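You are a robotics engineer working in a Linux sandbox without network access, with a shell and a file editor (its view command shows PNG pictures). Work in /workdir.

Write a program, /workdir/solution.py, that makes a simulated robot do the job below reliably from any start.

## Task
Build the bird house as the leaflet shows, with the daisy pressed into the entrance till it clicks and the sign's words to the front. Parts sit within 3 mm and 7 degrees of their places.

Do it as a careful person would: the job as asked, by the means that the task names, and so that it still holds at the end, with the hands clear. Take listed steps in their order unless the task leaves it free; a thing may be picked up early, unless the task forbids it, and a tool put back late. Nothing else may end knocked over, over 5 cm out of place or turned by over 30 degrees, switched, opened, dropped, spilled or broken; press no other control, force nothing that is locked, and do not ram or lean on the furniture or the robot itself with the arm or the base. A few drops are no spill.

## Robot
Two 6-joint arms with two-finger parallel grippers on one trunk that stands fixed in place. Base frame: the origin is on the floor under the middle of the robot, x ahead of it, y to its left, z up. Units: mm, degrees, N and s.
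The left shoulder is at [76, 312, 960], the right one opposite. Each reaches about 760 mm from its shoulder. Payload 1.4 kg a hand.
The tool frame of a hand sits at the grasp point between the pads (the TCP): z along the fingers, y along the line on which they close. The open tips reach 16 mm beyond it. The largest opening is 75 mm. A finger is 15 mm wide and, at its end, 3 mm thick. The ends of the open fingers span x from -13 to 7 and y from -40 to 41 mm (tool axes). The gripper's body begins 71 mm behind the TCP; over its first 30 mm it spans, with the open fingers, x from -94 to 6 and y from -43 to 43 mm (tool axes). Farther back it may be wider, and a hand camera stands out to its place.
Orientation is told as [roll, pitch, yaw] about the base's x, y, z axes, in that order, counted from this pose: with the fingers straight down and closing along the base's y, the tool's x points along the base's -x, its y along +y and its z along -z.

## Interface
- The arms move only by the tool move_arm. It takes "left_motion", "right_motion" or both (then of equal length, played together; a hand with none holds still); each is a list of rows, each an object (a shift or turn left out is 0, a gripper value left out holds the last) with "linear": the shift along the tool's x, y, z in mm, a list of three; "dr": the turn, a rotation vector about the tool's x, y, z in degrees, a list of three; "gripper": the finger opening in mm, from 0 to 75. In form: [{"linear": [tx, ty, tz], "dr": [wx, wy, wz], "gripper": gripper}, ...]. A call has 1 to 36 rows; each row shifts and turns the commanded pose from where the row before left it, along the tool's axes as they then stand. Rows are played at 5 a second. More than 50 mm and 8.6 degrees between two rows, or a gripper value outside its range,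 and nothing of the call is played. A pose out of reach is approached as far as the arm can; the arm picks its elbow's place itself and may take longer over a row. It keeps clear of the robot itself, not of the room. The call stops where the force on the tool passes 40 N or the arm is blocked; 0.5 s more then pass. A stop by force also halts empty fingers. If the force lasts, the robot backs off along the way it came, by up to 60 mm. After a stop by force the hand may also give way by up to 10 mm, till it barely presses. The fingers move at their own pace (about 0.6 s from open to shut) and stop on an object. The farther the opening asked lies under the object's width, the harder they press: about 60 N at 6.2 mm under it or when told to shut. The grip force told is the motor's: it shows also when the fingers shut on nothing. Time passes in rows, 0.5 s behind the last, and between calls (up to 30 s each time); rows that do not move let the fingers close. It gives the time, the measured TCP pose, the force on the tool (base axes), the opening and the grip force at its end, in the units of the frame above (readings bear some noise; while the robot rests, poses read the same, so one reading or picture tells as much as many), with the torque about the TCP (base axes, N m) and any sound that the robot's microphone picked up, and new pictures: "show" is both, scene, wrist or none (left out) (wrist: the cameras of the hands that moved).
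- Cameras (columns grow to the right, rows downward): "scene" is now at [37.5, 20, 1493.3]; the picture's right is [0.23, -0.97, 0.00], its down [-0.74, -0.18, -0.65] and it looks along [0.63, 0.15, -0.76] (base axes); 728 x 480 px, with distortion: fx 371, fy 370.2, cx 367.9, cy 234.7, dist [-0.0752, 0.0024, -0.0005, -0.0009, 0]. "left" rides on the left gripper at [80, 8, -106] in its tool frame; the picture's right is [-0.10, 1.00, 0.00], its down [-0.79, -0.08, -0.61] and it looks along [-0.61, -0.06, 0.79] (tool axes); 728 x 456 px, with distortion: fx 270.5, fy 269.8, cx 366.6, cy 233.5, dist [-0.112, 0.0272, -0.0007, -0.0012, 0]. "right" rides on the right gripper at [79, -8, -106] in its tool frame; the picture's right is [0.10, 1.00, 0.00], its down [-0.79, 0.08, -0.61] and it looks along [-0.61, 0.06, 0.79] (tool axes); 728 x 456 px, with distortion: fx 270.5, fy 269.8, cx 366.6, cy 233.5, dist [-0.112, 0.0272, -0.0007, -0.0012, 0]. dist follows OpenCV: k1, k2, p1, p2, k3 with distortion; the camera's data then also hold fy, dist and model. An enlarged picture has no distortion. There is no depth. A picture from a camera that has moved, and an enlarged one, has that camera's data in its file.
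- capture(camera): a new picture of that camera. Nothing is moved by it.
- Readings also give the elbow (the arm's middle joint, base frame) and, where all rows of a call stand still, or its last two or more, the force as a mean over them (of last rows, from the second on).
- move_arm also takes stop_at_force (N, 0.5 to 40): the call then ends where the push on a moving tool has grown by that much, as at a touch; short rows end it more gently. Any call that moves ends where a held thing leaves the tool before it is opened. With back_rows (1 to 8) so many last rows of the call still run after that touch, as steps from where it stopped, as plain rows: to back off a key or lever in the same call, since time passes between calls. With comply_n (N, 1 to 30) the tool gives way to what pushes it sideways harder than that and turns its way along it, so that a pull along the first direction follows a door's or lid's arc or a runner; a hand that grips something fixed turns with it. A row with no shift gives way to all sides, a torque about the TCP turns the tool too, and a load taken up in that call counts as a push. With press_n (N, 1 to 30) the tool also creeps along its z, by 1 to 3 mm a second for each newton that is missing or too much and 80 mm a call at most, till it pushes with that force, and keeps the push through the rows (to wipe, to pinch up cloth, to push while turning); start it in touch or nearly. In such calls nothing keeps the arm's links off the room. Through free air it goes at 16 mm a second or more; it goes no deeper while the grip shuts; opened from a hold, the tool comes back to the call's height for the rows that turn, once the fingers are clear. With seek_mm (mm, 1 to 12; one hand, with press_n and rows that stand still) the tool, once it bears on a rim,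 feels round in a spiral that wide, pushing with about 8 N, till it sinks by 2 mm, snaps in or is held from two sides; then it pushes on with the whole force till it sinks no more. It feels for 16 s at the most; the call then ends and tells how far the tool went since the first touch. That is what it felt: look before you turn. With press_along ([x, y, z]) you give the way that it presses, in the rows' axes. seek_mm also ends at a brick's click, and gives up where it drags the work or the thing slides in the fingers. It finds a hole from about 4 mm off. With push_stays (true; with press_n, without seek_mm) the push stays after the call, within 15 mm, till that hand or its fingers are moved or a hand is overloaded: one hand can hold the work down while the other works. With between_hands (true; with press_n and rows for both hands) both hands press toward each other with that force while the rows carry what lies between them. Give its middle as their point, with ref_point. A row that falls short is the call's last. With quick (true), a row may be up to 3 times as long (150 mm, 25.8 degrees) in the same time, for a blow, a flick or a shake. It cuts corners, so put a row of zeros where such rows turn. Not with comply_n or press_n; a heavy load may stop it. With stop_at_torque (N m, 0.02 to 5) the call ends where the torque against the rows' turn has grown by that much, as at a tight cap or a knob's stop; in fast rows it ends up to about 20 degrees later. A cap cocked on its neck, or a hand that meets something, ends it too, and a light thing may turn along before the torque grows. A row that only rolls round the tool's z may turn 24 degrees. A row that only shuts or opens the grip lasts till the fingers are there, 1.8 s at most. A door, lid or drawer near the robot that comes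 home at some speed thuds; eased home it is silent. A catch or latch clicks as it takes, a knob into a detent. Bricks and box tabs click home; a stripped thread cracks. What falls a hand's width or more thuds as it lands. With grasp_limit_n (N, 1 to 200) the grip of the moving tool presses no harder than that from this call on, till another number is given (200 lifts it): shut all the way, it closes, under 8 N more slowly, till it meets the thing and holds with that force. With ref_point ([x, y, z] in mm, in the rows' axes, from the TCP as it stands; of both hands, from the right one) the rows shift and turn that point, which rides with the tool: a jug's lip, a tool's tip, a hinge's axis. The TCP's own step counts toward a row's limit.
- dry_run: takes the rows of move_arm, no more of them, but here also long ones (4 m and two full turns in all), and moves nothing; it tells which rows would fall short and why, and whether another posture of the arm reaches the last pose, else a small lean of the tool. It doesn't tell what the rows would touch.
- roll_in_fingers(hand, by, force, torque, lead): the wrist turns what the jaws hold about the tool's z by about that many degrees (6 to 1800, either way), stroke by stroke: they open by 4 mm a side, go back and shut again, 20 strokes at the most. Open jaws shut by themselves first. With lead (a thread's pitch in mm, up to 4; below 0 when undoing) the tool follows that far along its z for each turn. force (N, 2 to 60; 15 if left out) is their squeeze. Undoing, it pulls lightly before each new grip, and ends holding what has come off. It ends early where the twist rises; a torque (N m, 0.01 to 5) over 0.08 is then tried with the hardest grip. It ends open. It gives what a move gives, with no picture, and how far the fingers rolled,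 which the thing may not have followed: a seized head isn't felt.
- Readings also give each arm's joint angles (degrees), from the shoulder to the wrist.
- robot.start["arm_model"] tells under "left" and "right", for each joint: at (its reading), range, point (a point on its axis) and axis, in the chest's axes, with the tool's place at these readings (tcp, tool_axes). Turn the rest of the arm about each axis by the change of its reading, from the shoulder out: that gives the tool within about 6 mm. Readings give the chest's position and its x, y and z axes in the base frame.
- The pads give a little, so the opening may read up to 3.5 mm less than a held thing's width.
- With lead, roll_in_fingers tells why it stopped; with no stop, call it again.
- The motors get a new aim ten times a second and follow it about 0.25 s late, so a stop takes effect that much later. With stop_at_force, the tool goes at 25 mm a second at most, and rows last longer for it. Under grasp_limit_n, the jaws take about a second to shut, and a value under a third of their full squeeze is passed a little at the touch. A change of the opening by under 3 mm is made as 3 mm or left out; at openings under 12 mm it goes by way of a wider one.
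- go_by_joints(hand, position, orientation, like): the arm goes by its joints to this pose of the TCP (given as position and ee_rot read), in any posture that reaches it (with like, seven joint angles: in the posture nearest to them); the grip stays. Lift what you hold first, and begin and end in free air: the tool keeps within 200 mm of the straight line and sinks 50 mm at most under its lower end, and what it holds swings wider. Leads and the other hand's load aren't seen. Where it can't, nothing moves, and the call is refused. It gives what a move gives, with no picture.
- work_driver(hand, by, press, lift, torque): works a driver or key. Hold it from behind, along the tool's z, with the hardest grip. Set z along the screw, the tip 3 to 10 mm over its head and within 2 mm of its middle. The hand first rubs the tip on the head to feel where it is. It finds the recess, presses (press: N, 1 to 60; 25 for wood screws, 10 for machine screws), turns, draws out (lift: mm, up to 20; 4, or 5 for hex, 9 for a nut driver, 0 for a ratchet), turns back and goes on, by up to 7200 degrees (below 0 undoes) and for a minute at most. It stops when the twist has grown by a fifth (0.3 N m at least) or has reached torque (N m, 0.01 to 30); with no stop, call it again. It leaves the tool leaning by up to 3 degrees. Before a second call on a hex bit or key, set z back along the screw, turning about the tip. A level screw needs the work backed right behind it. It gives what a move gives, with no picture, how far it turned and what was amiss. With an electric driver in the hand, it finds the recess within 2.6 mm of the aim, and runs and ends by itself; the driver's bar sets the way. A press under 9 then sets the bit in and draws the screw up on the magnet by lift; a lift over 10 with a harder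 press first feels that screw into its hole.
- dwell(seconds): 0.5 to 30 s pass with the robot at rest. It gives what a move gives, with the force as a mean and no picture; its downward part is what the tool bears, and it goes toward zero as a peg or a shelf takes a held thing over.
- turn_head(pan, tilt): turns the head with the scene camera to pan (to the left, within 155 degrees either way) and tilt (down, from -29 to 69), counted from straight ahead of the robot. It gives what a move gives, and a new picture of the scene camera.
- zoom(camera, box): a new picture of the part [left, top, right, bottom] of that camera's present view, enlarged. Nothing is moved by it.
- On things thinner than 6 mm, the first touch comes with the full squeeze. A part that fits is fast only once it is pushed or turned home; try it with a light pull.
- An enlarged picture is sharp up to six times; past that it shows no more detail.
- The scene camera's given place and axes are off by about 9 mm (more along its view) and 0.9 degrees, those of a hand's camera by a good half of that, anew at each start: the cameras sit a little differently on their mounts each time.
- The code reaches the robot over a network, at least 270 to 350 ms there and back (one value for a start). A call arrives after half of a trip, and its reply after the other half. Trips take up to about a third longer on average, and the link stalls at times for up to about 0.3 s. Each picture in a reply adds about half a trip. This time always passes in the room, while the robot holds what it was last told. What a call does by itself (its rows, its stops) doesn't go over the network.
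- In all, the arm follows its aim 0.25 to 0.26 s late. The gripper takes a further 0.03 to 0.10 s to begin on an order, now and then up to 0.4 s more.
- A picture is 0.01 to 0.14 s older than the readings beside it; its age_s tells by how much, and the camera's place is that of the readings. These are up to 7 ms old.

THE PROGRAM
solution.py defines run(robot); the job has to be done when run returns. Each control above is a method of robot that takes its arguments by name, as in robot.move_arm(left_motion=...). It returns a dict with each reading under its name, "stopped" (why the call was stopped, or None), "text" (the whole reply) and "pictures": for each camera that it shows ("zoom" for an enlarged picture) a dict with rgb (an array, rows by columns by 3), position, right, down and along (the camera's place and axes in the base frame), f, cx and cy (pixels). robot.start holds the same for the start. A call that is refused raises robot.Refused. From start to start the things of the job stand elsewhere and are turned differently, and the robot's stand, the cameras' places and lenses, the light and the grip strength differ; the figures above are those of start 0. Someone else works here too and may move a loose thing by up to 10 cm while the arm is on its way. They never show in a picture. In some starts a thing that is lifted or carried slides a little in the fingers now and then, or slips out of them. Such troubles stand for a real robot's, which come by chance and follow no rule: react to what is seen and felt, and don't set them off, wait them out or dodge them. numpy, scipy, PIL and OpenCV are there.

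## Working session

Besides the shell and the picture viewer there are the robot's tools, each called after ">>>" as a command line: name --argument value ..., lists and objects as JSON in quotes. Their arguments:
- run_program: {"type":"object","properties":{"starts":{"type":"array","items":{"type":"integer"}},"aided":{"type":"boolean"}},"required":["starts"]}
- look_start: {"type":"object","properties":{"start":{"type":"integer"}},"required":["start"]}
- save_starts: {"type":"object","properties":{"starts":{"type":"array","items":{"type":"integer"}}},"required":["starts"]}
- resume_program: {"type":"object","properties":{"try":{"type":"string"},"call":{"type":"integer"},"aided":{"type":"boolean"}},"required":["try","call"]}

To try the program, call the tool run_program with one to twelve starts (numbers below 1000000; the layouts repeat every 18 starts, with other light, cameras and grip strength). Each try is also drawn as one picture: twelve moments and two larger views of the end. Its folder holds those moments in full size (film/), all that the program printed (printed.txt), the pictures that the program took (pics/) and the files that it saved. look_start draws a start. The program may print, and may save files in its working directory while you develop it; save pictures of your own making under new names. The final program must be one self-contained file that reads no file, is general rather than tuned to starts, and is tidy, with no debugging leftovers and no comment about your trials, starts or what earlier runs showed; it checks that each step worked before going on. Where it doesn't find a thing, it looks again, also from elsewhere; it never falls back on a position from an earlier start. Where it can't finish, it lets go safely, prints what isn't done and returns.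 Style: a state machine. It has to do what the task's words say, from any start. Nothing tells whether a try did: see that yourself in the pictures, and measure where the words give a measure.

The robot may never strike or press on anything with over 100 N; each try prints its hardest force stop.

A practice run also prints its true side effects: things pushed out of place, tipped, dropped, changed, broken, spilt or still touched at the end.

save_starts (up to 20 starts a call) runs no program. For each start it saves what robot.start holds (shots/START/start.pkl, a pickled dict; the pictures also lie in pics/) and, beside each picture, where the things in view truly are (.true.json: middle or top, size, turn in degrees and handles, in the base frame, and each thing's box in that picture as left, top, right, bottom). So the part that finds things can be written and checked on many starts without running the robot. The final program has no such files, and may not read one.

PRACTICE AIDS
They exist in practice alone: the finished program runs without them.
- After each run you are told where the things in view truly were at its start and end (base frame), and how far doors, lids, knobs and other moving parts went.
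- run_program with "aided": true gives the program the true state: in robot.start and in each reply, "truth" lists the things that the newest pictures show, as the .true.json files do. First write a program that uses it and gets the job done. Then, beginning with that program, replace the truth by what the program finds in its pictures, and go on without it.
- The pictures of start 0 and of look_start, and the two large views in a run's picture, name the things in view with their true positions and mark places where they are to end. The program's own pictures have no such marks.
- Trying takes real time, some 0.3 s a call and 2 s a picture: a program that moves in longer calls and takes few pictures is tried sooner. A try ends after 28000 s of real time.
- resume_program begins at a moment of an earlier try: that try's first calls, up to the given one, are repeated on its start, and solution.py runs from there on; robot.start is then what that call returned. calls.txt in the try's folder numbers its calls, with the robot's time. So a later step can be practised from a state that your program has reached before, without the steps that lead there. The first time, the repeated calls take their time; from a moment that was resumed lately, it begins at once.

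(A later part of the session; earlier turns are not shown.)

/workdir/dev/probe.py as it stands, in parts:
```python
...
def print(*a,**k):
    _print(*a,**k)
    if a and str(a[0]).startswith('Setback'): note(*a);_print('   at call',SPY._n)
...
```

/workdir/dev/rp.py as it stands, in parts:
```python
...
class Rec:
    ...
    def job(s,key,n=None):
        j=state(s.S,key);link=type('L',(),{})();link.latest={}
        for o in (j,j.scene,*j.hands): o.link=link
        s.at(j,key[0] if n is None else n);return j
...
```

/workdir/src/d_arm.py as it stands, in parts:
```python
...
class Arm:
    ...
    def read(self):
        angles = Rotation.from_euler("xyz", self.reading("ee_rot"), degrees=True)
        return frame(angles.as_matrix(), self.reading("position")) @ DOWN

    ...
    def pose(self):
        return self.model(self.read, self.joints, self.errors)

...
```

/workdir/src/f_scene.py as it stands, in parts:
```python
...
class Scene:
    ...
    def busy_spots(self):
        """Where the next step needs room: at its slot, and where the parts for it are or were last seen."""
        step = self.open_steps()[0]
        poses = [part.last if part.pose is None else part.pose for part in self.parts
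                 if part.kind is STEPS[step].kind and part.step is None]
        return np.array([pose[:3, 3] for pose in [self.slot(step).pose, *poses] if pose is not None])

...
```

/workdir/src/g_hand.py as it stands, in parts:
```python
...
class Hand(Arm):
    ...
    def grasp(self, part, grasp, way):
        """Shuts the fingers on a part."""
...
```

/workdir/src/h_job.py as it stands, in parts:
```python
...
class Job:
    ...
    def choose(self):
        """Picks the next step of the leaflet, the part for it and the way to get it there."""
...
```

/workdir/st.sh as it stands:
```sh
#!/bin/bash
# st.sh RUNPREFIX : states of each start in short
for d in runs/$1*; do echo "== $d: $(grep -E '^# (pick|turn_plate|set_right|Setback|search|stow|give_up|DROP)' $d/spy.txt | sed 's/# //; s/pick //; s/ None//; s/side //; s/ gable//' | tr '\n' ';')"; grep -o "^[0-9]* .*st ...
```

```bash
cd /workdir && cat src/e_plan.py; cat mk.sh; cat dev/rp.py; cat dev/t58.py; ls dev
```

```text
# ---------------------------------------------------------------- planning clear moves

def finger_balls():
    """Small balls (x, y, z, radius) over both faces of the finger that closes from +y."""
    rows = []
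    for z in (16, 12, 7, 1, -6, -14, -23, -33, -45, -57):
        back = np.interp(z, (-55, -33, 16), (-88, -52, -6))
        thick = np.interp(z, (-60, -46, -12, 16), (24, 22, 7.7, 2.5))
        margin = np.interp(z, (-50, 16), (3, 1))
        for x in np.linspace(back, 6, 3 + int((6 - back) / 14)):
            rows += [(x, 0, z, 1), (x, thick, z, margin)]
    return np.array(rows)


FINGER_BALLS = finger_balls()
TABLE = hull(block(2000, 2400, 700, TABLE_TOP, 800)), np.eye(4)
STAND = hull(block(*2 * STAND_CORNER[:2], 600, STAND_CORNER[2]))
# The leaflet on its stand, the nail lamp and the plants, from the middle between the two boards.
CUSHION = np.sign(oval(2, 2, corners=16)) * np.abs(oval(2, 2, corners=16)) ** 0.5
SCENERY = hull(Prism([(190, TABLE_TOP), (420, TABLE_TOP), (300, 1040)], -220, 230, UPRIGHT),
               Prism(CUSHION * (93, 106) + (146, -578), TABLE_TOP, 795),
               Prism(CUSHION * (83, 90) + (148, -578), 795, 843),
               block(400, 900, TABLE_TOP, 1050, 540, -700))


def hand_balls(opening):
    finger = FINGER_BALLS + (0, opening / 2, 0, 0)
    return np.concatenate([finger, finger * (1, -1, 1, 1), BODY_BALLS])


def arm_balls(arm, joints, balls):
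    """The hand's balls and those of the forearm, for rows of joint readings."""
    return with_forearm(balls, *arm.forward(np.reshape(joints, (-1, 6)))[:2])


class Room:
    """What stands in the way: shapes at their poses, and the balls of the other arm."""

    FAR = 36.0

    def __init__(self, things, balls=None):
        self.solids, self.balls = [(solid, inv(pose)) for shape, pose in things for solid in shape.solids], balls

    def gap(self, balls):
        """For each row of balls the least distance to anything."""
        flat = balls.reshape(-1, 4)
        gap = np.full(len(flat), self.FAR)
        reach = flat[:, 3:] + self.FAR
        for solid, back in self.solids:
            p = apply(solid.back @ back, flat[:, :3])
            near = (p + reach > (*solid.outline.min(0), solid.low)) & (p - reach < (*solid.outline.max(0), solid.high))
            near = np.flatnonzero(near.all(1))
            if len(near):
                gap[near] = np.minimum(gap[near], solid.depth(apply(back, flat[near, :3])) - flat[near, 3])
        if self.balls is not None:
            for ball in self.balls:
                gap = np.minimum(gap, norm(flat[:, :3] - ball[:3]) - flat[:, 3] - ball[3])
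        return gap.reshape(balls.shape[:-1]).min(-1)


def route(arm, goal, room, balls, margin=14.0):
    """True poses that lead the hand clear to the goal, by way of raised postures where needed; or None."""
    (end,), (slack,) = arm.solve([goal])
    ends = np.array([arm.joints, end])
    end_gaps, end_places = room.gap(arm_balls(arm, ends, balls)), arm.forward(ends)[0][:, :3, 3]
    if slack < margin / 6 or end_gaps[1] < -4:
        return None
    legs, least_slack = {}, min(arm.chain.room(ends).min(), 2) - 1

    def leg(a, b):
        if (a, b) not in legs:
            steps = int(np.abs(np.subtract(a, b) * (3, 3, 2, 1.5, 1.5, 1)).max() / 7) + 2
            joints = np.linspace(a, b, steps)
            away = norm(arm.forward(joints)[0][:, None, :3, 3] - end_places)
            needed = np.minimum(margin, (end_gaps - 1.5 + 0.15 * away).min(1))
            free = arm.chain.room(joints).min() > least_slack
            legs[a, b] = joints[1:] if free and (room.gap(arm_balls(arm, joints, balls)) >= needed).all() else None
        return legs[a, b]

    def climbs(joints):
        """Chains of postures that lead up from one, straight at first or not, each with its cost."""
        (lifted,), (room_left,) = arm.solve(shift(0, 0, 50) @ arm.forward(joints[None])[0])
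        for cost, chain in [(0, [joints]), (12, [joints, lifted])][:1 + (room_left > 2)]:
            yield cost, list(map(tuple, chain))
            for lift, fold in itertools.product((4, 9, 15, 24, 35), (0, 18)):
                yield cost + lift + fold, list(map(tuple, chain + [arm.chain.raised(chain[-1], lift, fold)]))

    for _, stations in sorted((a + b, up + down[::-1]) for (a, up), (b, down) in itertools.product(*map(climbs, ends))):
        pairs = list(zip(stations, stations[1:]))
        if all(leg(*pair) is not None for pair in sorted(pairs, key=lambda pair: norm(np.subtract(*pair)))):
            return [pose for pair in pairs for pose in arm.forward(leg(*pair))[0]][:-1] + [goal]
    return None


Way = collections.namedtuple("Way", "cost part back")
Plan = collections.namedtuple("Plan", "cost arm grasp pick place goal")
PICK_PLAY, PLACE_PLAY, RISE, HOVER = 14, 8, 35, 18


def opening_for(grasp, play):
    return min(75, grasp.width + play)


def backs(hand, length=45.0):
    """The shifts by which an open hand may leave a part: along its fingers, more upward, or straight up."""
    return [unit(up * Z - hand[:3, 2]) * length for up in (0, 1.5, 50)]


def shows_mouth(arm, kind, grasp):
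    """Whether the hand's camera sees the mouth of a part that is held so, and what is beyond it."""
    return arm.sees(grasp.hand, kind.mouth).all() and arm.sees(grasp.hand, kind.mouth - 20 * Z).any()


@functools.cache
def usable_grasps(arm, kind, rough=False):
    """The grasps at which the open hand is clear of the part itself; but for the rough ones, those to put it in by."""
    own = Room([(kind.solid, np.eye(4))])
    chosen = kind.grasps + kind.rough if rough else [g for g in kind.grasps if shows_mouth(arm, kind, g)]
    return [g for g in chosen if own.gap(placed(hand_balls(opening_for(g, PICK_PLAY)), g.hand))[0] > 0]


def screened(arm, kind, grasp, part, room):
    """Whether things hide the mouth of a part at this pose from the camera of the hand that holds it."""
    eye = (part @ grasp.hand @ arm.mount)[:3, 3]
    lines = [np.linspace((*point, 4), (*eye, 4), 24)[2:] for point in apply(part, kind.mouth)]
    return (room.gap(np.array(lines)) < 0).all()


def ways(arm, kind, chosen, pose, out, room, play, twins=None, sink=0):
    """For each chosen grasp that works with the part at this pose, its best Way.

    The shift out frees the part. With sink, the part is to be put in that deep there.
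    """
    options = [(grasp, pose @ twin) for grasp in chosen for twin in twins or kind.twins
               if (pose @ twin @ grasp.hand)[2, 2] < 0.4]
    if not options:
        return {}
    hands = np.array([shift(0, 0, 2 * grasp.low) @ part @ shift(0, 0, grasp.shortfall(sink)) @ grasp.hand
                      for grasp, part in options])
    joints, slack = arm.solve(hands)
    clear = (slack > 3) & (room.gap(arm_balls(arm, joints, BODY_BALLS)) > 0.5)
    options, hands = list(itertools.compress(options, clear)), hands[clear]
    if not options:
        return {}
    stations = np.array([[hand] + [shift(out * share) @ part @ grasp.hand for share in (0.5, 1)]
                         + [shift(back * share) @ hand for back in backs(hand) for share in (0.3, 0.6, 1)]
                         for (grasp, part), hand in zip(options, hands)])
    joints, slack = arm.solve(stations.reshape(-1, 4, 4))
    found = {}
    for (grasp, part), hand, joints, slack in zip(options, hands, joints.reshape(-1, 12, 6), slack.reshape(-1, 12)):
        if slack[:3].min() < 3:
            continue
        balls = arm_balls(arm, joints, hand_balls(opening_for(grasp, play)))
        gap = room.gap(balls)
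        gap[3:][Room([(kind.solid, part)]).gap(balls[3:]) <= 0] = 0
        blind = 3 if sink and screened(arm, kind, grasp, part @ shift(0, 0, sink + 4), room) else 0
        for n, back in enumerate(backs(hand)):
            used = [0, 1, 2, 3 + 3 * n, 4 + 3 * n, 5 + 3 * n]
            if slack[used].min() > 3 and gap[used].min() > 0.5:
                cost = blind + 8 / slack[used].min() + 4 / (1 + gap[used].min()) + 0.3 * abs(n - (grasp.width > 66))
                if grasp not in found or cost < found[grasp].cost:
                    found[grasp] = Way(cost, part, back)
    return found


def pick_ways(arm, part, chosen, room):
    """The ways in which the arm can take a part; of a part that it holds, the one in which it has it."""
    if part.held:
        return {arm.present_grasp(): Way(0, None, None)} if arm.part is part else {}
    return ways(arm, part.kind, chosen, part.pose, part.out, room, PICK_PLAY)


def place_ways(arm, kind, chosen, goal, room, play=PLACE_PLAY):
    chosen = [grasp for grasp in chosen if not goal.sink or shows_mouth(arm, kind, grasp)]
    return ways(arm, kind, chosen, goal.pose, goal.out, room, play, sink=goal.sink)


def best_plan(arm, picks, places, goal):
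    return min((Plan(grasp.cost + picks[grasp].cost + places[grasp].cost + goal.cost, arm, grasp, picks[grasp],
                     places[grasp], goal) for grasp in picks if grasp in places), key=cost_of, default=None)


def cost_of(option):
    return np.inf if option is None else option.cost


def direct_plan(arms, part, goal, room):
    """The best way to take a part to its goal with one grasp; or None."""
    best = None
    for arm in arms:
        usable = usable_grasps(arm, part.kind)
        for first in range(0, 1 if part.held else len(usable), 16):
            if cost_of(best) < usable[first].cost + goal.cost + 1:
                break
            picks = pick_ways(arm, part, usable[first:first + 16], room)
            best = min(best, best_plan(arm, picks, place_ways(arm, part.kind, picks, goal, room), goal), key=cost_of)
    return best


def detour_plan(arms, part, goal, stops, room):
    """The first leg of a way to the goal on which the part is put down and taken anew, once or twice; or None."""
    def at(place, play):
        return {arm: place_ways(arm, part.kind, usable_grasps(arm, part.kind), place, room, play) for arm in arms}

    def leg(picks, places, end):
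        return min((best_plan(arm, picks[arm], places[arm], end) for arm in arms), key=cost_of)

    picks = {arm: pick_ways(arm, part, usable_grasps(arm, part.kind, True), room) for arm in arms}
    at_goal = at(goal, PLACE_PLAY)
    if not any(picks.values()) or not any(at_goal.values()):
        return None
    at_stops = [at(stop, PICK_PLAY) for stop in stops]
    firsts = [leg(picks, {arm: place_ways(arm, part.kind, picks[arm], stop, room) for arm in arms}, stop)
              for stop in stops]
    onward = [cost_of(leg(found, at_goal, goal)) for found in at_stops]
    totals = np.add(list(map(cost_of, firsts)), onward)
    if not np.isfinite(totals).any():
        totals = np.array([first.cost + min([cost_of(leg(found, other, stop)) + cost for stop, other, cost
                                             in zip(stops, at_stops, onward) if cost < np.inf], default=np.inf)
                           if first else np.inf for first, found in zip(firsts, at_stops)])
    return firsts[totals.argmin()]._replace(cost=totals.min()) if np.isfinite(totals).any() else None
#!/bin/bash
# dev build: [-r run call] [experiment files]   (-r embeds the job's state at that call, for resume_program)
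cd /workdir; : > /tmp/resume.py
if [ "$1" = -r ]; then python - $2 $3 > /tmp/resume.py <<'P'
import sys,pickle,base64
S=pickle.load(open(f'runs/{sys.argv[1]}/states.pkl','rb'))[0];k=[k for k in S if k[0]==int(sys.argv[2])][0]
print(f'CALL0={k[0]}\nRESUME=({k[1]!r},{base64.b64encode(S[k])!r})');print(k,file=sys.stderr)
P
shift 3; fi
cat src/*.py dev/probe.py /tmp/resume.py "$@" dev/spy.py > solution.py; python -m py_compile solution.py
# replay harness: job states with the recorded pictures and readings
exec(open('/workdir/dev/dv.py').read());exec(open('/workdir/dev/probe.py').read().split('_locate=')[0]);exec(open('/workdir/dev/st.py').read())
class Rec:
    def __init__(s,run):
        s.run=run;s.S,s.PL=states(run);s.lines={}
        s.notes={};n=0
        for l in open(f'/workdir/runs/{run}/spy.txt'):
            if l.startswith('#'): s.notes.setdefault(n,[]).append(l[1:].strip())
            else: n=int(l.split()[0]);s.lines[n]=l
        fs=sorted(glob.glob(f'/workdir/runs/{run}/pics/*.png'),key=lambda p:int(p.split('/')[-1].split('_')[0]));fs=[f for f in fs if '/000_' not in f]
        ns=[n for n,l in s.lines.items() if l.split()[1] in ('capture','zoom','turn_head')]
        s.files=dict(zip(ns,fs[len(fs)-len(ns):]));s.keys=list(s.S)
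    def job(s,key,n=None):
        j=state(s.S,key);link=type('L',(),{})();link.latest={}
        for o in (j,j.scene,*j.hands): o.link=link
        s.at(j,key[0] if n is None else n);return j
    def at(s,j,n):
        for h in j.hands:
            ps=[p for p in s.PL if p[1]==h.name and p[0]<=n]
            if not ps:
                if f'{h.name}_position' not in j.link.latest:
                    T=h.chain.forward(h.parking)[0][0]
                    j.link.latest.update({f'{h.name}_position':T[:3,3],f'{h.name}_ee_rot':Rotation.from_matrix((T@DOWN)[:3,:3]).as_euler('xyz',degrees=True),f'{h.name}_joint angles':np.insert(h.parking[0],2,0),f'{h.name}_finger_gap':75})
                continue
            p=ps[-1];gap=float(re.search(r'gap=([\d.]+)',s.lines[p[0]]).group(1))
            j.link.latest.update({f'{h.name}_position':p[3][:3,3],f'{h.name}_ee_rot':Rotation.from_matrix((p[3]@DOWN)[:3,:3]).as_euler('xyz',degrees=True),f'{h.name}_joint angles':np.insert(p[4],2,0),f'{h.name}_finger_gap':gap})
    def view(s,hand,n):
        v=load(s.files[n]);v.pose=hand.pose@hand.mount;v.call=n;return v
    def places(s):
        """(job, hand, views, call) of every look at a held part and its place"""
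        for k,key in enumerate(s.keys):
            if key[1] in('carry','insert'):
                end=s.keys[k+1][0] if k+1<len(s.keys) else 10**6
                ns=[n for n in range(key[0]+1,min(end,max(s.lines))+1) if n in s.files and n+1 in s.files and n-1 not in s.files]
                if ns: j=s.job(key)
                for n in ns:
                    s.at(j,n);h=j.plan.arm
                    yield j,h,[s.view(h,n),s.view(h,n+1)],n+1
RUNS=['028_start21','028_start25','028_start4','028_start44','028_start6','029_start11','029_start12','029_start21','029_start25','029_start4','029_start5']
def inspections(R):
    """(job before the survey with its new bases, the house's view, call)"""
    L=pickle.load(open(f'/workdir/runs/{R.run}/log.pkl','rb'))
    for k,key in enumerate(R.keys[:-1]):
        if key[1]=='survey' and R.keys[k+1][1]=='choose':
            j=R.job(key);after=state(R.S,R.keys[k+1])
            if not any(p.step is not None for p in j.scene.parts): continue
            j.scene.bases=after.scene.bases
            for p,q in zip(j.scene.parts,after.scene.parts):
                if p.step is None: p.pose,p.step,p.seat=q.pose,q.step,q.seat
            es=[e for e in L if key[0]<e[0]<=R.keys[k+1][0] and e[6] is not None]
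            if es:
                v=load(R.files[es[0][2][0][0]]);v.pose=es[0][2][0][1];yield j,v,es[0][0]
exec(open('/workdir/dev/rp.py').read())
import time
for run in sys.argv[1:]:
    R=Rec(run);key=[k for k in R.keys if k[1]=='choose'][-1];j=R.job(key);sc=j.scene;j.fruitless=0
    step=sc.open_steps()[0];kind=STEPS[step].kind;t=time.time()
    for p in [p for p in sc.standing() if p.kind is kind and p.step is None]:
        print(run,kind.name,[(arm.name,[(g.width,g.tilt,round(g.hand[2,3]),round(w.cost,1)) for g,w in pick_ways(arm,p,usable_grasps(arm,kind,True),arm.room(p)).items()][:8]) for arm in j.hands])
    try:
        print('  ',j.choose().__name__,end=' ');p=j.plan
        if p: print(round(p.cost,1),p.arm.name,p.grasp.width,p.grasp.tilt,p.goal.base,p.goal.pose[:3,3].round(),p.goal.pose[:3,2].round(1),p.goal.sink,round(time.time()-t))
    except Trouble as e: print('  ',e,round(time.time()-t))
base.py
cal.py
cal2.py
cal3.py
dry.py
drylib.py
dv.py
e1.py
ed.py
ex.py
ex10.py
ex2.py
ex3.py
ex30.py
ex31.py
ex4.py
ex40.py
ex5.py
ex6.py
ex7.py
ex8.py
ex9.py
ex_drop.py
fake.py
fing.py
fing2.py
gam.py
ins.py
kin.py
meas.py
off.py
pl.py
probe.py
rp.py
show.py
spy.py
st.py
starts0.png
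starts1.png
starts2.png
t1.py
t10.py
t11.py
t12.py
t13.py
t14.py
t15.py
t16.py
t17.py
t18.py
t19.py
t2.py
t20.py
t21.py
t22.py
t23.py
t24.py
t25.py
t26.py
t27.py
t28.py
t29.py
t3.py
t30.py
t31.py
t32.py
t33.py
t34.py
t35.py
t4.py
t40.py
t41.py
t42.py
t43.py
t44.py
t45.py
t46.py
t47.py
t5.py
t50.py
t51.py
t52.py
t53.py
t54.py
t55.py
t56.py
t57.py
t58.py
t59.py
t6.py
t60.py
t61.py
t62.py
t7.py
t8.py
t9.py
v.png
v2.png
v3.png
v4.png
```

```bash
cd /workdir && ./st.sh 036_start139 | head -60; cat dev/st.py; cat dev/spy.py; cat dev/ex_drop.py
```

```text
== runs/036_start139: post 2 L20/30;turn_plate post;post 0 R20/30;post 1 L20/30;post 3 L20/20;wall 4 L71/45;wall 5 L71/35;plain 6 L71/40;entrance 7 L71/40;search entrance;search entrance;search entrance;search entrance;search entrance;search entrance;search entrance;search entrance;search entrance;search entrance;search entrance;search entrance;search entrance;give_up entrance;

# load pickled job states offline
import io,zlib
class _Un(pickle.Unpickler):
    def persistent_load(s,i):
        return {'K':lambda:[k for k in KN.values() if k.name==i[1:]][0],'L':lambda:s.link,'T':lambda:globals()[i[1:]],'N':lambda:None}[i[0]]()
def states(run): return pickle.load(open(f'/workdir/runs/{run}/states.pkl','rb'))
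def state(S,key):
    u=_Un(io.BytesIO(zlib.decompress(S[key])));u.link=None;return u.load()
def sigma(arm,q):
    read=arm.chain.forward(q[None])[0][0];g=arm.model(read,q,arm.errors)
    J=np.array([offset(g,arm.model(read,q,arm.errors+s))/0.1 for s in np.eye(21)*0.1]).T
    return np.sqrt(np.diag(J@arm.covariance@J.T))


import pickle, time, sys, traceback
np.set_printoptions(precision=2,suppress=True,linewidth=170)
LOG=[]
class Spy:
    def __init__(s,robot):
        s._r=robot;s.start=robot.start;s.Refused=robot.Refused;s._n=globals().get('CALL0',0);s._f=open('spy.txt','w');s.truth=robot.start.get('truth');s._t=0
    def __getattr__(s,name):
        def f(**k):
            r=getattr(s._r,name)(**k);s._n+=1
            if r.get('truth'): s.truth=r['truth']
            h='left' if 'left_motion' in k or k.get('camera')=='left' or k.get('hand')=='left' else 'right'
            extra=[l for l in r['text'].split('\n') if not l.startswith(('time_s','left','right','chest','head pan'))]
            line=f"{s._n} {name} "+str({a:(len(b) if 'motion' in a else b) for a,b in k.items()})
            if 'left_position' in r:
                s._t=r['time_s']
                line+=f" t={r['time_s']} p={r[h+'_position']} r={r[h+'_ee_rot']} f={r[h+'_force']} gap={r[h+'_finger_gap']} g={r[h+'_grip_force']}"
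                odd=[a for a in r if not a.startswith(('time_s','left','right','chest','head pan','text','pictures','truth','stopped'))]
                line+=f" stopped={r['stopped']} "+str({a:r[a] for a in odd})+' | '.join(extra)[:300]
            if 'reach' in r['text']: line+=' TEXT '+' | '.join(l for l in r['text'].split('\n') if 'reach' in l)[:600]
            s._f.write(line+'\n');s._f.flush()
            return r
        return f
_run=run
def run(robot):
    global SPY
    SPY=Spy(robot)
    try: _run(SPY)
    except Exception: traceback.print_exc(file=sys.stdout)
    pickle.dump(LOG,open('log.pkl','wb'));pickle.dump((STATES,PLAYS),open('states.pkl','wb'))
    print('cpu',time.process_time(),'calls',SPY._n,'t',SPY._t)

# dev only: lets parts fall during a carry
import random
DROP={'armed':None,'done':set(),'rng':None,'steps':None}
DROP_STEPS=None
_carry=Hand.carry
def _carry_drop(s,plan):
    if DROP['rng'] is None:
        DROP['rng']=rng=random.Random(int(abs(sum(s.link.robot.start['left_joint angles'])*1000)+abs(s.link.robot.start['right_position'][0]*10)))
        DROP['steps']=set(DROP_STEPS or [rng.choice([0,1,2,3]),rng.choice([4,5,6,7]),rng.choice([8,9]),rng.choice([10,11,13])])
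    step=plan.goal.step
    if step in DROP['steps'] and step not in DROP['done']:
        DROP['done'].add(step);DROP['armed']=DROP['rng'].choice([1,2,3,4,5,6,9])
    try: return _carry(s,plan)
    finally: DROP['armed']=None
Hand.carry=_carry_drop
_play2=Arm.play
def _play_drop(s,steps,*a,**k):
    n,DROP['armed']=DROP['armed'],None
    if n is None: return _play2(s,steps,*a,**k)
    _play2(s,steps[:n],*a,**k);note('DROP',s.part.kind.name,n,'at',(s.pose@s.hold)[:3,3].round())
    _play2(s,[s.aim]*2,min(75,s.gap+14));_play2(s,[s.aim],0);s.aim=s.read
    return False
Arm.play=_play_drop
PATIENCE=14
```

```bash
cd /workdir && cat > dev/t63.py <<'E'
exec(open('/workdir/dev/rp.py').read())
import time
R=Rec('036_start139');print([k for k in R.keys if 440<k[0]<560])
for key in [k for k in R.keys if k[1]=='choose' and 460<k[0]<560][:3]:
    j=R.job(key);j.roof_lifts=0;sc=j.scene;t=time.time()
    print(key,[(p.kind.name,None if p.pose is None else p.pose[:3,3].round(),None if p.last is None else p.last[:3,3].round()) for p in sc.parts if p.step is None])
    print(sc.busy_spots())
    try:
        s=j.choose();print(s.__name__,round(time.time()-t));p=j.plan
        if p: print(round(p.cost,1),p.arm.name,p.grasp.width,p.grasp.tilt,p.goal.base,p.goal.pose[:3,3].round(),p.goal.sink)
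    except Trouble as e: print(e)
E
python dev/t63.py; sed -n 1,216p src/c_parts.py
```

```text
[(451, 'release'), (453, 'check'), (455, 'survey'), (468, 'choose'), (468, 'plan_righting'), (468, 'search'), (482, 'survey'), (489, 'choose'), (489, 'plan_righting'), (489, 'search'), (503, 'survey'), (510, 'choose'), (510, 'plan_righting'), (510, 'search'), (524, 'survey'), (531, 'choose'), (531, 'plan_righting'), (531, 'search'), (544, 'survey'), (551, 'choose'), (551, 'plan_righting'), (551, 'search')]
(468, 'choose') [('daisy', None, array([ 348., -277.,  765.])), ('sign', array([ 353., -422.,  768.]), None), ('fence', array([ 272., -242.,  768.]), None), ('fence', array([ 273., -342.,  768.]), None), ('roof', array([ 375., -268.,  822.]), array([ 463., -281.,  822.])), ('bird', array([ 559., -405.,  757.]), None)]
[[ 398.82  -16.81  850.  ]
 [ 348.29 -276.82  764.71]]
lift_roof 0
0.6 right 14 20 right [ 375. -268.  822.] 0
(489, 'choose') [('daisy', None, array([ 348., -277.,  765.])), ('sign', array([ 353., -422.,  768.]), None), ('fence', array([ 272., -242.,  768.]), None), ('fence', array([ 273., -342.,  768.]), None), ('roof', array([ 375., -268.,  822.]), array([ 463., -281.,  822.])), ('bird', array([ 559., -405.,  757.]), None)]
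[[ 398.82  -16.81  850.  ]
 [ 348.29 -276.82  764.71]]
lift_roof 0
0.6 right 14 20 right [ 375. -268.  822.] 0
(510, 'choose') [('daisy', None, array([ 348., -277.,  765.])), ('sign', array([ 353., -422.,  768.]), None), ('fence', array([ 272., -242.,  768.]), None), ('fence', array([ 273., -342.,  768.]), None), ('roof', array([ 375., -268.,  822.]), array([ 463., -281.,  822.])), ('bird', array([ 559., -405.,  757.]), None)]
[[ 398.82  -16.8   850.  ]
 [ 348.29 -276.82  764.71]]
lift_roof 0
0.6 right 14 20 right [ 375. -268.  822.] 0


# ---------------------------------------------------------------- the kit
# Each part has x to its right and y to its back, and its origin where it bears on what carries it.

def mirrored(half):
    """A whole outline from its right half, which is listed from the bottom up."""
    return list(half) + [(-x, z) for x, z in half[::-1] if x]


def peg(width, thick, length, taper=0.8):
    return slab(mirrored([(width / 2 - taper, -length), (width / 2, 2.5 - length), (width / 2, 0)]), thick)


def on_faces(outline, thick):
    return [mark(outline, side * thick / 2, UPRIGHT) for side in (-1, 1)]


POST_HOLES = [(42, 64), (-42, 64), (42, -20), (-42, -20)]
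PLATE = Shape([block(200, 160, -16, 0)],
              [mark(rectangle(13, 13, x, y), 0) for x, y in POST_HOLES]
              + [mark(rectangle(41, 5, x, -68), 0) for x in (-60, 60)] + [mark(rectangle(9, 5, -73.5, -46), 0)]
              + [mark(oval(24, 13, x, y, 20), 0) for x, y in ((2, -38), (-2, -54), (2, -70))])

POST_SIDE = np.array([(10, -10, 0), (10, -2.6, 0), (5.7, -2.6, 0), (5.7, 2.6, 0), (10, 2.6, 0)])
POST = Shape([Prism(np.concatenate([apply(turn(Z * 90 * k), POST_SIDE)[:, :2] for k in range(4)]), 0, 100),
              peg(12, 12, 11)], (), 2.5)
WALL = Shape([slab(mirrored([(34, 0), (35.5, 3), (35.5, 97), (34, 100)]), 4)], (), 2.5)
GABLE_OUTLINE = mirrored([(34, 0), (35.5, 3), (35.5, 119), (0, 154)])
GABLE = Shape([slab(GABLE_OUTLINE, 4)], (), 2.5)
ENTRANCE_HEIGHT = 84
ENTRANCE = Shape([slab(GABLE_OUTLINE, 4)],
                 [rim for size in (25, 28, 39) for rim in on_faces(oval(size, size, 0, ENTRANCE_HEIGHT), 4)], 2.5)
PICKET = np.array(mirrored([(5, 0), (5, 33), (0, 40)]))
FENCE = Shape([slab(PICKET + (x, 0), 5) for x in (-24, -8, 8, 24)]
              + [block(64, 4, low, low + 7) for low in (0, 20)] + [peg(40, 4, 11)], (), 1.5)
SIGN = Shape([peg(8, 4, 11.5), block(15, 11, 0, 4), block(12, 4, 4, 46), slab(oval(48, 32, 0, 60), 6)], (), 1.5)
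BIRD = Shape([Prism(oval(4, 4, corners=16), -11.5, -10), Prism(oval(6, 6, corners=16), -10, 0),
              Prism(oval(12, 12, corners=16), 0, 3.6, fillet=0.3), slab(oval(30, 22, 0, 13.9), 14, fillet=2),
              slab(oval(14, 14, 11.4, 26.7), 12, fillet=1.2),
              slab([(17.5, 24.1), (25.5, 26.5), (17.5, 29.3)], 4, fillet=0.3),
              slab([(-12.4, 12.9), (-7.4, 20.1), (-23.2, 31.3), (-28.3, 24.1)], 6, fillet=0.8)],
             on_faces(oval(2.4, 2.4, 12.9, 28.6, 8), 12), 1.2)
PETAL = oval(16, 12.4, 19.3, 0, 16)
DAISY = Shape([Prism(ring(24, 17), -9, 0), Prism(ring(30, 17), 0, 15)]
              + [Prism(PETAL, 0, 3, turn(Z * 45 * k)) for k in range(8)], (), 1.5)
ROOF_SLOPE = [(0, 0), (66, -66), (69.5, -62.5), (3.5, 3.5)]
ROOF = Shape([slab(ROOF_SLOPE, 120), slab([(-x, z) for x, z in ROOF_SLOPE[::-1]], 120), block(14, 122, 2, 26),
              block(12, 78, -17.5, -4)], [mark(rectangle(6.7, 6.7), 26)])

BOARD = Shape([block(280, 300, -6, 0)], (), 6)
TABLE_TOP, BOARD_TOP, PLATE_TOP = 750.0, 756.0, 766.0

# Colours, as the two contrasts of View.tones less those of the table.
LAWN, BROWN, GREEN, WHITE = (0.47, 0.17), (-0.39, 0.32), (0.2, 0.14), (0.03, -0.09)
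PINK, BLUE, YELLOW = (-0.3, 0.0), (0.6, -0.5), (-0.22, 0.8)


@dataclasses.dataclass(eq=False)
class Grasp:
    """The hand's pose in a part's frame, and the part's width between the fingers; low ones touch the table."""
    hand: np.ndarray
    width: float
    tilt: float = 0.0
    cost: float = 0.0
    low: bool = False

    def shortfall(self, sink):
        """How far short of home the part has to be let go, because the fingers would meet its guides."""
        tips = apply(self.hand, [(-6, 0, 16), (6, 0, 16)])[:, 2].min()
        return max(0.0, sink + 3 - tips) if self.width > 66 else 0.0


def grasps(point, closing, width, depth=6.0, cost=0.0, turns=(0, 180), tilts=range(-120, 121, 10)):
    """Ways for the hand to hold a point of a part, at many tilts; closing is the heading of the closing line."""
    return [Grasp(tool_pose(point, closing - 90 + flip, tilt) @ shift(0, 0, -depth), width, tilt, cost)
            for flip in turns for tilt in tilts]


def tip_grasps(point, width, thick, cost, turns=(0, 180), spare=1.7):
    """Ways to hold a lying part across its width with the fingers' corners, which stay so far above its lower face."""
    found = []
    for flip, side, slant in itertools.product(turns, (-1, 1), range(-50, 51, 10)):
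        tilt, down = side * (90 - slant), apply(turn(Z * (flip - 90)), side * X)
        hand = tool_pose(point, flip - 90, tilt) @ shift(side * 3.5 * np.sign(slant), 0, -13.5)
        lowest = ((apply(hand, [(-6, 0, 16), (6, 0, 16)]) - point) @ down).max()
        found.append(Grasp(shift(down * (thick / 2 - spare - lowest)) @ hand, width, tilt, cost, spare < 2))
    return found


def grasps_along(heights, width, thick, turns=(0, 180), spare=1.7):
    return [grasp for z in heights for grasp in tip_grasps((0, 0, z), width, thick, 5 + spare / 7, turns, spare)]


def ranked(holds, tilt, leeway=30):
    """The grasps, with a cost for straying from a tilt, best first."""
    return sorted((dataclasses.replace(g, cost=g.cost + (abs(g.tilt - tilt) / leeway) ** 1.5) for g in holds),
                  key=lambda g: g.cost)


def hull(*solids):
    return Shape(solids, (), 9)


def lying(height, middle, sides=(90, -90)):
    """A part's poses on its faces, about the point of the table under its middle."""
    return [shift(0, 0, height) @ turn(X * side) @ shift(0, 0, -middle) for side in sides]


class Kind:
    """A kind of part.

    shape, solid: its look and its rough solid. patch: the piece of it that has the colour.
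    twins: in how many turns about its z it is the same. rests: its poses on a flat top.
    mouth: its points that first meet its place, sink mm before it is home. slack: how far these may be off in x and y.
    wobble: how far it may sit off its place (mm and degrees). push: the most force with which it is put in.
    holds: its grasps. tilt: the hand's tilt that suits it best. rolls: whether it may roll between the fingers.
    rough: more grasps, by which it can be got out of an awkward spot where it lies.
    """

    def __init__(self, name, shape, solid, colour, twins, rests, mouth, sink, slack, wobble, holds, tilt=25,
                 patch=None, rolls=False, push=8, rough=()):
        self.rolls, self.push, self.rough = rolls, push, list(rough)
        self.name, self.shape, self.solid, self.colour, self.rests = name, shape, solid, colour, rests
        self.mouth, self.sink, self.slack, self.wobble = np.array(mouth, float), sink, np.array(slack), wobble
        self.twins = [turn(Z * 360 * k / twins) for k in range(twins)]
        self.grasps = ranked(holds, tilt)
        self.balls = np.c_[solid.points, np.zeros(len(solid.points))]
        self.patch = solid if patch is None else hull(*shape.solids[patch])


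PEG_WOBBLE, PANEL_WOBBLE = (0.5, 0.5, 0.5, 1, 1, 3), (0.8, 0.6, 0.5, 1, 0.8, 1)
PANEL_MOUTH = [(-34, 0, 0), (34, 0, 0)]
GABLE_SOLID = hull(slab(mirrored([(35.5, 0), (35.5, 119), (0, 154)]), 4))


def gable_grasps(turns):
    return (grasps((0, 0, 112), 0, 71, 9, 0, turns) + grasps((0, 0, 126), 90, 4, 6, 4, turns)
            + grasps((0, 0, 112), 90, 4, 6, 4.2, turns) + tip_grasps((0, 0, 112), 71, 4, 4, turns))


A_POST = Kind("post", POST, hull(block(20, 20, 0, 100), block(12, 12, -11, 0)), WHITE, 4,
              lying(10, 50, (90,)) + [shift(0, 0, 11)], [(0, 0, -11)], 11, (0.5, 0.5), PEG_WOBBLE,
              grasps((0, 0, 80), 90, 20, 3, turns=(0,)) + grasps((0, 0, 80), 90, 20, 11, 2, (0,)),
              rough=[g for spare in (4, 14) for g in grasps_along(range(8, 95, 14), 20, 20, (0,), spare)])
A_WALL = Kind("side wall", WALL, hull(block(71, 4, 0, 100)), GREEN, 2,
              lying(2, 50, (90,)), PANEL_MOUTH, 100, (1.3, 0.45), PANEL_WOBBLE,
              grasps((0, 0, 90), 0, 71, 9, 0, (0,), range(-60, 61, 5)) + grasps((0, 0, 82), 90, 4, 6, 4, (0,))
              + grasps((0, 0, 89), 90, 4, 6, 4.4, (0,)) + grasps((-12, 0, 87), 90, 4, 6, 4.8)
              + tip_grasps((0, 0, 85), 71, 4, 4, (0,)), push=4, rough=grasps_along(range(10, 95, 14), 71, 4, (0,)))
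A_GABLE = Kind("plain gable", GABLE, GABLE_SOLID, GREEN, 2,
               lying(2, 70, (90,)), PANEL_MOUTH, 100, (1.3, 0.45), PANEL_WOBBLE, gable_grasps((0,)), push=4,
               rough=grasps_along(range(10, 110, 14), 71, 4, (0,)))
AN_ENTRANCE = Kind("entrance gable", ENTRANCE, GABLE_SOLID, GREEN, 1,
                   lying(2, 70), PANEL_MOUTH, 100, (1.3, 0.45), PANEL_WOBBLE, gable_grasps((0, 180)), push=4,
                   rough=grasps_along(range(10, 110, 14), 71, 4))
A_DAISY = Kind("daisy", DAISY, hull(Prism(oval(24, 24, corners=8), -9, 0), Prism(oval(55, 55, corners=12), 0, 2),
                                    Prism(oval(30, 30, corners=24), 0, 15)), YELLOW, 8,
               [shift(0, 0, 9), shift(0, 0, 15) @ turn(X * 180)], [(0, 0, -9)], 9, (0.5, 0.5), PEG_WOBBLE,
               [g for closing in (0, 15, 30) for g in grasps((0, 0, 9.7), closing, 30, 12, turns=(0,))], 0,
               slice(1, 2), True)
A_SIGN = Kind("sign", SIGN, hull(block(8, 4, -11.5, 0), block(15, 11, 0, 4), block(12, 4, 4, 46),
                                 slab(oval(48, 32, 0, 60, 12), 6)), PINK, 1,
              lying(4.3, 35), [(0, 0, -11.5)], 11.5, (0.7, 0.4), PEG_WOBBLE,
              grasps((0, 0, 60), 90, 6, 6, 1) + grasps((-12, 0, 63), 90, 6, 6, 1.2) + grasps((0, 0, 60), 0, 48, 5)
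              + tip_grasps((0, 0, 60), 48, 6, 4), patch=slice(3, 4), rough=grasps_along((16, 30), 12, 7))
A_FENCE = Kind("fence", FENCE, hull(block(64, 5, 0, 27), block(58, 5, 27, 40), block(40, 4, -11, 0)), WHITE, 2,
               lying(2.5, 15, (90,)), [(-19, 0, -11), (19, 0, -11)], 11, (0.7, 0.4), (0.5, 0.5, 0.5, 2, 0.5, 1),
               grasps((0, 0, 24), 90, 5, 6, 0.5, (0,)) + grasps((0, 0, 23.5), 0, 64, 7, 0, (0,), range(-60, 61, 5))
               + [g for x in (12, 22) for g in grasps((x, 0, 26), 90, 5, 8, 0.5 + x / 40)]
               + tip_grasps((0, 0, 23.5), 64, 5, 4, (0,)), rough=grasps_along((3.5,), 64, 5, (0,)))
A_ROOF = Kind("roof", ROOF, hull(*ROOF.solids), WHITE, 2,
              [shift(0, 0, 66)], [(0, -39, -17.5), (0, 39, -17.5)], 17.5, (2.0, 0.7), (1, 1, 1, 1.5, 2, 1.5),
              grasps((0, 0, 13), 0, 14, 11, turns=(0,)), push=0)
A_BIRD = Kind("bird", BIRD, hull(block(6, 6, -11, 0), block(12, 12, 0, 4), slab(oval(30, 21, 0, 14, 8), 14),
                                 block(14, 12, 20, 34, 12), block(53, 6, 22, 30, -1)), BLUE, 1,
              [shift(0, 0, 11.5)] + lying(7, 14), [(0, 0, -11.5)], 11.5, (0.5, 0.5), (0.5, 0.5, 0.5, 2, 2, 4),
              grasps((0, 0, 15), 90, 14, 8) + grasps((-1.2, 0, 25.5), 0, 53, 7, 1.0)
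              + tip_grasps((-1.2, 0, 25.5), 53, 14, 2), patch=slice(3, 7), rolls=True, push=0)
PANELS = (A_WALL, A_GABLE, AN_ENTRANCE)
CROWN = (A_ROOF, A_BIRD)  # these sway along the ridge with the loose gables that carry them

# Grasps of parts that are built in: to steady the gable, and to set the roof or a post right.
STEADYING = ranked(grasps((0, 0, 131), 90, 4), 70, 15)
RIGHTING = {A_ROOF: ranked(grasps((0, -38, 15), 0, 14, 11), 25), A_POST: A_POST.grasps}

# The leaflet's steps: each part, its place on the plate, and the earlier steps whose parts guide it there.
Step = collections.namedtuple("Step", "kind slot guides")
STEPS = [Step(A_POST, shift(x, y, 0), ()) for x, y in POST_HOLES] + [
    Step(A_WALL, standing(42, 22, 0, 90), (2, 0)), Step(A_WALL, standing(-42, 22, 0, 90), (3, 1)),
    Step(A_GABLE, shift(0, 64, 0), (1, 0)), Step(AN_ENTRANCE, shift(0, -20, 0), (3, 2)),
    Step(A_DAISY, shift(0, -22, ENTRANCE_HEIGHT) @ UPRIGHT, (7,)), Step(A_SIGN, shift(-73.5, -46, 0), ()),
    Step(A_FENCE, shift(-60, -68, 0), ()), Step(A_FENCE, shift(60, -68, 0), ()),
    Step(A_ROOF, shift(0, 22, 154), (7, 6)), Step(A_BIRD, shift(0, 22, 180), (12,))]
ROOF_STEP = 12

# The holders on the two boards: the part that each carries, its place, its hole's width and depth, and its height.
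HOLDERS = {"left": [(A_POST, (x, -110, 12), (13, 13, 12)) for x in (105, 35, -35, -105)]
           + [(A_WALL, (x, -20, 0), (73, 5, 20)) for x in (65, -65)]
           + [(A_GABLE, (-65, 90, 0), (73, 5, 20)), (AN_ENTRANCE, (65, 90, 0), (73, 5, 20))],
           "right": [(A_SIGN, (95, -30, 12), (9, 5, 12)), (A_BIRD, (100, 85, 12), (6.4, 6.4, 12))]
           + [(A_FENCE, (x, -110, 12), (41, 5, 12)) for x in (-85, 15)]}


def holder(place, size):
    (x, y, _), (w, d, h) = place, size
    return Shape([block(w + 12, d + 12, 0, h, x, y)],
                 [mark(rectangle(w, d, x, y), h), mark(rectangle(w + 12.2, d + 12.2, x, y), 0.1)], 1.5)


def board(holders):
    shapes = [holder(place, size) for _, place, size in holders]
    return Shape(BOARD.solids + [shape.solids[0] for shape in shapes], sum((shape.marks for shape in shapes), []), 5)


BOARDS = {side: board(holders) for side, holders in HOLDERS.items()}
```

```bash
cd /workdir && echo 'Job.roof_lifts=0' > dev/ex41.py && ./mk.sh -r 036_start139 468 dev/ex41.py && cat dev/probe.py | head -80
```

```text
import pickle, base64, io, os, zlib
KN={'corner post':A_POST,'side wall':A_WALL,'plain gable':A_GABLE,'entrance gable':AN_ENTRANCE,'daisy ring':A_DAISY,'garden sign':A_SIGN,'picket fence':A_FENCE,'pitched roof':A_ROOF,'wooden bird':A_BIRD}
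NAMES={id(k.shape):k.name for k in KN.values()};NAMES.update({id(v):k for k,v in BASES.items()})
_locate=locate
_vis=open('vision.txt','w')
def locate(views,shape,pose,spread,span=None,cover=(),axes=None):
    s=_locate(views,shape,pose,spread,span,cover,axes);pose=min(np.reshape(pose,(-1,4,4)),key=lambda p:norm(offset(p,s.pose)))
    _vis.write(f"{SPY._n} {NAMES.get(id(shape),'house')} sup={s.support:.2f} n={s.shown:.0f} d={offset(pose,s.pose)} at={s.pose[:3,3].round(1)} yaw={yaw_of(s.pose):.1f} up={s.pose[2,2]:.2f}\n");_vis.flush()
    LOG.append((SPY._n,NAMES.get(id(shape),'house'),[(getattr(v,'call',None),v.pose) for v in views],pose,s.pose,s.support,axes))
    return s
_vinit=View.__init__
def _vi(self,picture): _vinit(self,picture);self.call=SPY._n
View.__init__=_vi
def note(*a): SPY._f.write('# '+' '.join(map(str,a))+'\n');SPY._f.flush()
_play=Arm.play
PLAYS=[]
def _p(s,*a,**k):
    r=_play(s,*a,**k);PLAYS.append((SPY._n,s.name,s.aim,s.read,s.joints,s.force,np.array(s.reading('ft_torque'))));return r
Arm.play=_p
def report(sc):
    print('bases',{k:(v[:2,3].round(1).tolist(),round(float(yaw_of(v)),1)) for k,v in sc.bases.items()})
    for p in sc.parts:
        T=sc.pose_of(p)
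        print('  ',p.kind.name,p.step,None if T is None else (apply(T,p.kind.shape.middle).round(1),round(float(yaw_of(T)),1),round(float(np.degrees(np.arccos(min(1,T[2,2])))),1)))

class _Pk(pickle.Pickler):
    def persistent_id(s,o):
        if isinstance(o,Kind): return 'K'+o.name
        if isinstance(o,Link): return 'L'
        if isinstance(o,type) and globals().get(o.__name__) is o: return 'T'+o.__name__
        if isinstance(o,np.ndarray) and o.size>20000: return 'N'
class _Un(pickle.Unpickler):
    def persistent_load(s,i):
        return {'K':lambda:[k for k in KN.values() if k.name==i[1:]][0],'L':lambda:s.link,'T':lambda:globals()[i[1:]],'N':lambda:None}[i[0]]()
def save_state(job,name):
    b=io.BytesIO();_Pk(b).dump(job);STATES[SPY._n,name]=zlib.compress(b.getvalue())
STATES={};RESUME=None
def resumed(robot):
    name,blob=RESUME;u=_Un(io.BytesIO(zlib.decompress(base64.b64decode(blob))));u.link=Link(robot);job=u.load();job.scene.chart=None
    if 'left_position' not in u.link.latest: u.link.call('dwell',seconds=0.5)
    return job,getattr(job,name)
def _wrap(name):
    f=getattr(Job,name)
    def g(s):
        note(name,s.part and s.part.kind.name,s.plan and s.plan.goal.step,*([f'{s.plan.arm.name[0].upper()}{s.plan.grasp.width:.0f}/{s.plan.grasp.tilt}'] if s.plan else []));save_state(s,name);return f(s)
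    g.__name__=name;setattr(Job,name,g)
for _n,_f in list(vars(Job).items()):
    if callable(_f) and _f.__code__.co_argcount==1 and _n!='run': _wrap(_n)
_sp=Hand.sight_place
def _sight_place(s,plan,base):
    b,g=_sp(s,plan,base);P=s.pose@s.hold;k=s.part.kind
    note('  mouth',(apply(inv(g)@P,k.mouth)-k.mouth-(0,0,plan.goal.sink)).round(1).tolist(),'rot',rotvec(inv(g)@P).round(1),'lag',offset(s.read,s.aim).round(1)[:3]);return b,g
Hand.sight_place=_sight_place
_ld=Hand.lead
def _lead(s,goal,c):
    r=_ld(s,goal,c)
    if c[-1][2]<0: note('  rub' if len(c)>9 else '  lead',round(c[-1][2],1),'->',offset(goal,s.pose@s.hold).round(1))
    return r
Hand.lead=_lead
_fl=Hand.felt
def _felt(s,goal,sink,touches):
    g=_fl(s,goal,sink,touches)
    if touches: note('  felt',str(offset(goal,g)[:3].round(1).tolist()).replace(' ',''))
    return g
Hand.felt=_felt
_ph=Hand.push_home
def _push(s,goal,*a):
    try: _ph(s,goal,*a)
    finally: note('  push_home',offset(goal,s.pose@s.hold).round(1))
Hand.push_home=_push
_ss=Hand.sight_seat
def _seat(s,part,plan):
    r=_ss(s,part,plan);note('  seat',r is not None and (seated(part.kind,plan.goal.slot,r),offset(nearest_twin(part.kind,plan.goal.slot,r),r).round(1)));return r
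Hand.sight_seat=_seat
_print=print
def print(*a,**k):
    _print(*a,**k)
    if a and str(a[0]).startswith('Setback'): note(*a);_print('   at call',SPY._n)(468, 'choose')
```

>>> resume_program --try "036_start139" --call 468

```text
start 139: the program ran to its end; ended at 1642 s after 413 calls; force stops 0; side effects: none; picture: runs/037_start139/film.png
truly, at the start (base frame, mm): lawn plate middle [456.0, -74.0, 758.0], turned -168.0 degrees; corner post middle [279.0, 340.0, 812.0], turned -91.0 degrees; corner post middle [278.0, 270.0, 812.0], turned -91.0 degrees; corner post middle [277.0, 200.0, 812.0], turned -91.0 degrees; corner post middle [276.0, 130.0, 812.0], turned -91.0 degrees; side wall middle [368.0, 299.0, 806.0], turned -91.0 degrees; side wall middle [366.0, 169.0, 806.0], turned -91.0 degrees; plain gable middle [478.0, 297.0, 833.0], turned -91.0 degrees; entrance gable middle [476.0, 167.0, 833.0], turned -91.0 degrees; pitched roof middle [465.0, -292.0, 802.0], turned -91.0 degrees; picket fence middle [276.0, -250.0, 782.0], turned -91.0 degrees; picket fence middle [275.0, -350.0, 782.0], turned -91.0 degrees; garden sign middle [354.0, -431.0, 800.0], turned -91.0 degrees; wooden bird middle [572.0, -418.0, 757.0], turned 91.0 degrees; daisy ring middle [351.0, -286.0, 768.0], turned -29.0 degrees; roof board middle [385.0, -336.0, 759.0], turned -91.0 degrees
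truly, at the end (base frame, mm): lawn plate middle [429.0, -28.0, 758.0], turned -92.0 degrees; corner post middle [410.0, 15.0, 811.0], turned -180.0 degrees; corner post middle [494.0, 12.0, 811.0], turned -3.0 degrees; corner post middle [407.0, -69.0, 811.0], turned -5.0 degrees; plain gable middle [492.0, -29.0, 843.0], turned -92.0 degrees; entrance gable middle [409.0, -27.0, 843.0], turned -92.0 degrees; pitched roof middle [451.0, -28.0, 900.0], turned -91.0 degrees; picket fence middle [363.0, 35.0, 780.0], turned -92.0 degrees; picket fence middle [358.0, -85.0, 780.0], turned 88.0 degrees; garden sign middle [385.0, 47.0, 798.0], turned -92.0 degrees; wooden bird middle [450.0, -27.0, 957.0], turned -91.0 degrees; daisy ring middle [404.0, -27.0, 850.0], turned -92.0 degrees; art brush middle [240.0, -640.0, 755.0], turned -90.0 degrees; gel swatch tile middle [340.0, -550.0, 751.0], turned -90.0 degrees; gel swatch tile middle [340.0, -640.0, 751.0], turned -90.0 degrees; blue t-shirt middle [321.0, 743.0, 782.0], its own corners (two of the hem, then the upper outer ends) [[325.0, 664.0, 751.0], [317.0, 736.0, 751.0], [419.0, 792.0, 751.0], [244.0, 688.0, 751.0]], the middle of its top edge [343.0, 827.0, 755.0], 21% lying open
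truly, parts that move: thirty second key slides from 0 (shut) to 2 (open) mm: -0 at the start, -0 to -0 on the way, -0 at the end; sixty second key slides from 0 (shut) to 2 (open) mm: -0 at the start, -0 to -0 on the way, -0 at the end
Setback: the bird is not to be seen in its place.
   at call 785
The bird house is built.
cpu 148.019836243 calls 881 t 1639.9
```

```bash
cd /workdir && ./st.sh 037_start139; grep -n '^#' runs/037_start139/spy.txt | grep -v 'lead\|mouth\|felt\|plan_righting\|choose' | head -90
```

```text
== runs/037_start139: stow roof;daisy 8 R30/-20;sign 9 R48/50;fence R5/30;fence 10 L64/40;fence 11 R5/30;roof 12 R14/30;set_right roof;bird R53/110;Setback: the bird is not to be seen in its place.;bird R53/50;bird 13 R14/40;
536:snap 
3:# plan_lift entrance gable None
4:# lift_roof roof None R14/20
12:# survey roof None R14/20
19:# stow roof None
20:# carry roof None R14/0.0
25:# insert roof None R14/0.0
32:# release roof None R14/0.0
35:# check roof None R14/0.0
38:#   seat (np.True_, array([-0.3, -0. ,  0.8, -0.1,  0.1, -0.1]))
39:# survey roof None R14/0.0
48:# pick daisy 8 R30/-20
56:# steady daisy 8 R30/-20
66:# carry daisy 8 R30/-20
71:# insert daisy 8 R30/-20
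85:#   rub -5.5 -> [ 1.3  0.1 -4.1  0.3  0.2  0. ]
99:# release_both daisy 8 R30/-20
104:# survey daisy 8 R30/-20
113:# pick sign 9 R48/50
124:# steady sign 9 R48/50
125:# carry sign 9 R48/50
131:# insert sign 9 R48/50
151:#   push_home [-1.  -0.3  0.8  0.4 -0.6  0.5]
152:# release sign 9 R48/50
155:# check sign 9 R48/50
158:#   seat (np.True_, array([ 0.2,  0.5,  0. , -0.5,  0.2, -0.8]))
159:# survey sign 9 R48/50
167:# pick fence None R5/30
177:# steady fence None R5/30
178:# carry fence None R5/30
183:# insert fence None R5/30
202:#   push_home [ 0.6  0.5  0.6 -0.3  0.2 -0.2]
203:# release fence None R5/30
206:# check fence None R5/30
209:#   seat (np.True_, array([ 0.5, -0.2,  0.3, -0.1, -0.2,  0.3]))
210:# survey fence None R5/30
218:# pick fence 10 L64/40
232:# steady fence 10 L64/40
233:# carry fence 10 L64/40
238:# insert fence 10 L64/40
252:#   rub -5.5 -> [-0.1 -0.1 -4.4  0.3 -0.2  0.2]
257:#   push_home [-0.5  0.4  1.7  0.4 -0.4  0.6]
258:# release fence 10 L64/40
261:# check fence 10 L64/40
264:#   seat (np.True_, array([ 0.5,  0. ,  0. , -1. ,  0.1, -0.1]))
265:# survey fence 10 L64/40
273:# pick fence 11 R5/30
281:# steady fence 11 R5/30
282:# carry fence 11 R5/30
288:# insert fence 11 R5/30
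307:#   push_home [-1.9 -1.4  1.4  0.5  0.4  0.5]
308:# release fence 11 R5/30
311:# check fence 11 R5/30
314:#   seat (np.True_, array([ 0.3, -0.1,  0.3,  0. , -0.2,  0.1]))
315:# survey fence 11 R5/30
322:# pick roof 12 R14/30
330:# steady roof 12 R14/30
331:# carry roof 12 R14/30
336:# insert roof 12 R14/30
360:#   push_home [-0.2 -1.4  1.8 -0.3  0.2 -0.1]
361:# release roof 12 R14/30
364:# check roof 12 R14/30
367:#   seat (np.True_, array([-0.9, -0.2,  2.4, -0.4, -0.7, -0. ]))
368:# survey roof 12 R14/30
377:# set_right roof None
396:# survey roof None
404:# pick bird None R53/110
418:# steady bird None R53/110
419:# carry bird None R53/110
424:# insert bird None R53/110
431:# release bird None R53/110
434:# check bird None R53/110
437:#   seat False
441:#   seat False
442:# Setback: the bird is not to be seen in its place.
443:# recover bird None R53/110
444:# survey bird None R53/110
456:# pick bird None R53/50
467:# steady bird None R53/50
468:# carry bird None R53/50
473:# insert bird None R53/50
489:#   rub -5.5 -> [-0.2 -2.6 -3.8 -0.3  0.1  0.4]
500:#   rub -5.5 -> [-0.5 -2.9 -3.  -0.3  0.1  0. ]
511:#   rub -5.5 -> [-1.  -0.4 -5.5  0.1  0.2 -0.4]
516:#   push_home [-1.7 -0.8  1.3 -0.   0.1 -0.8]
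517:# release bird None R53/50
520:# check bird None R53/50
523:#   seat (np.True_, array([-0.6, -0.4, -0. ,  1.9,  0.1,  0.1]))
524:# survey bird None R53/50
532:# pick bird 13 R14/40
540:# steady bird 13 R14/40
```

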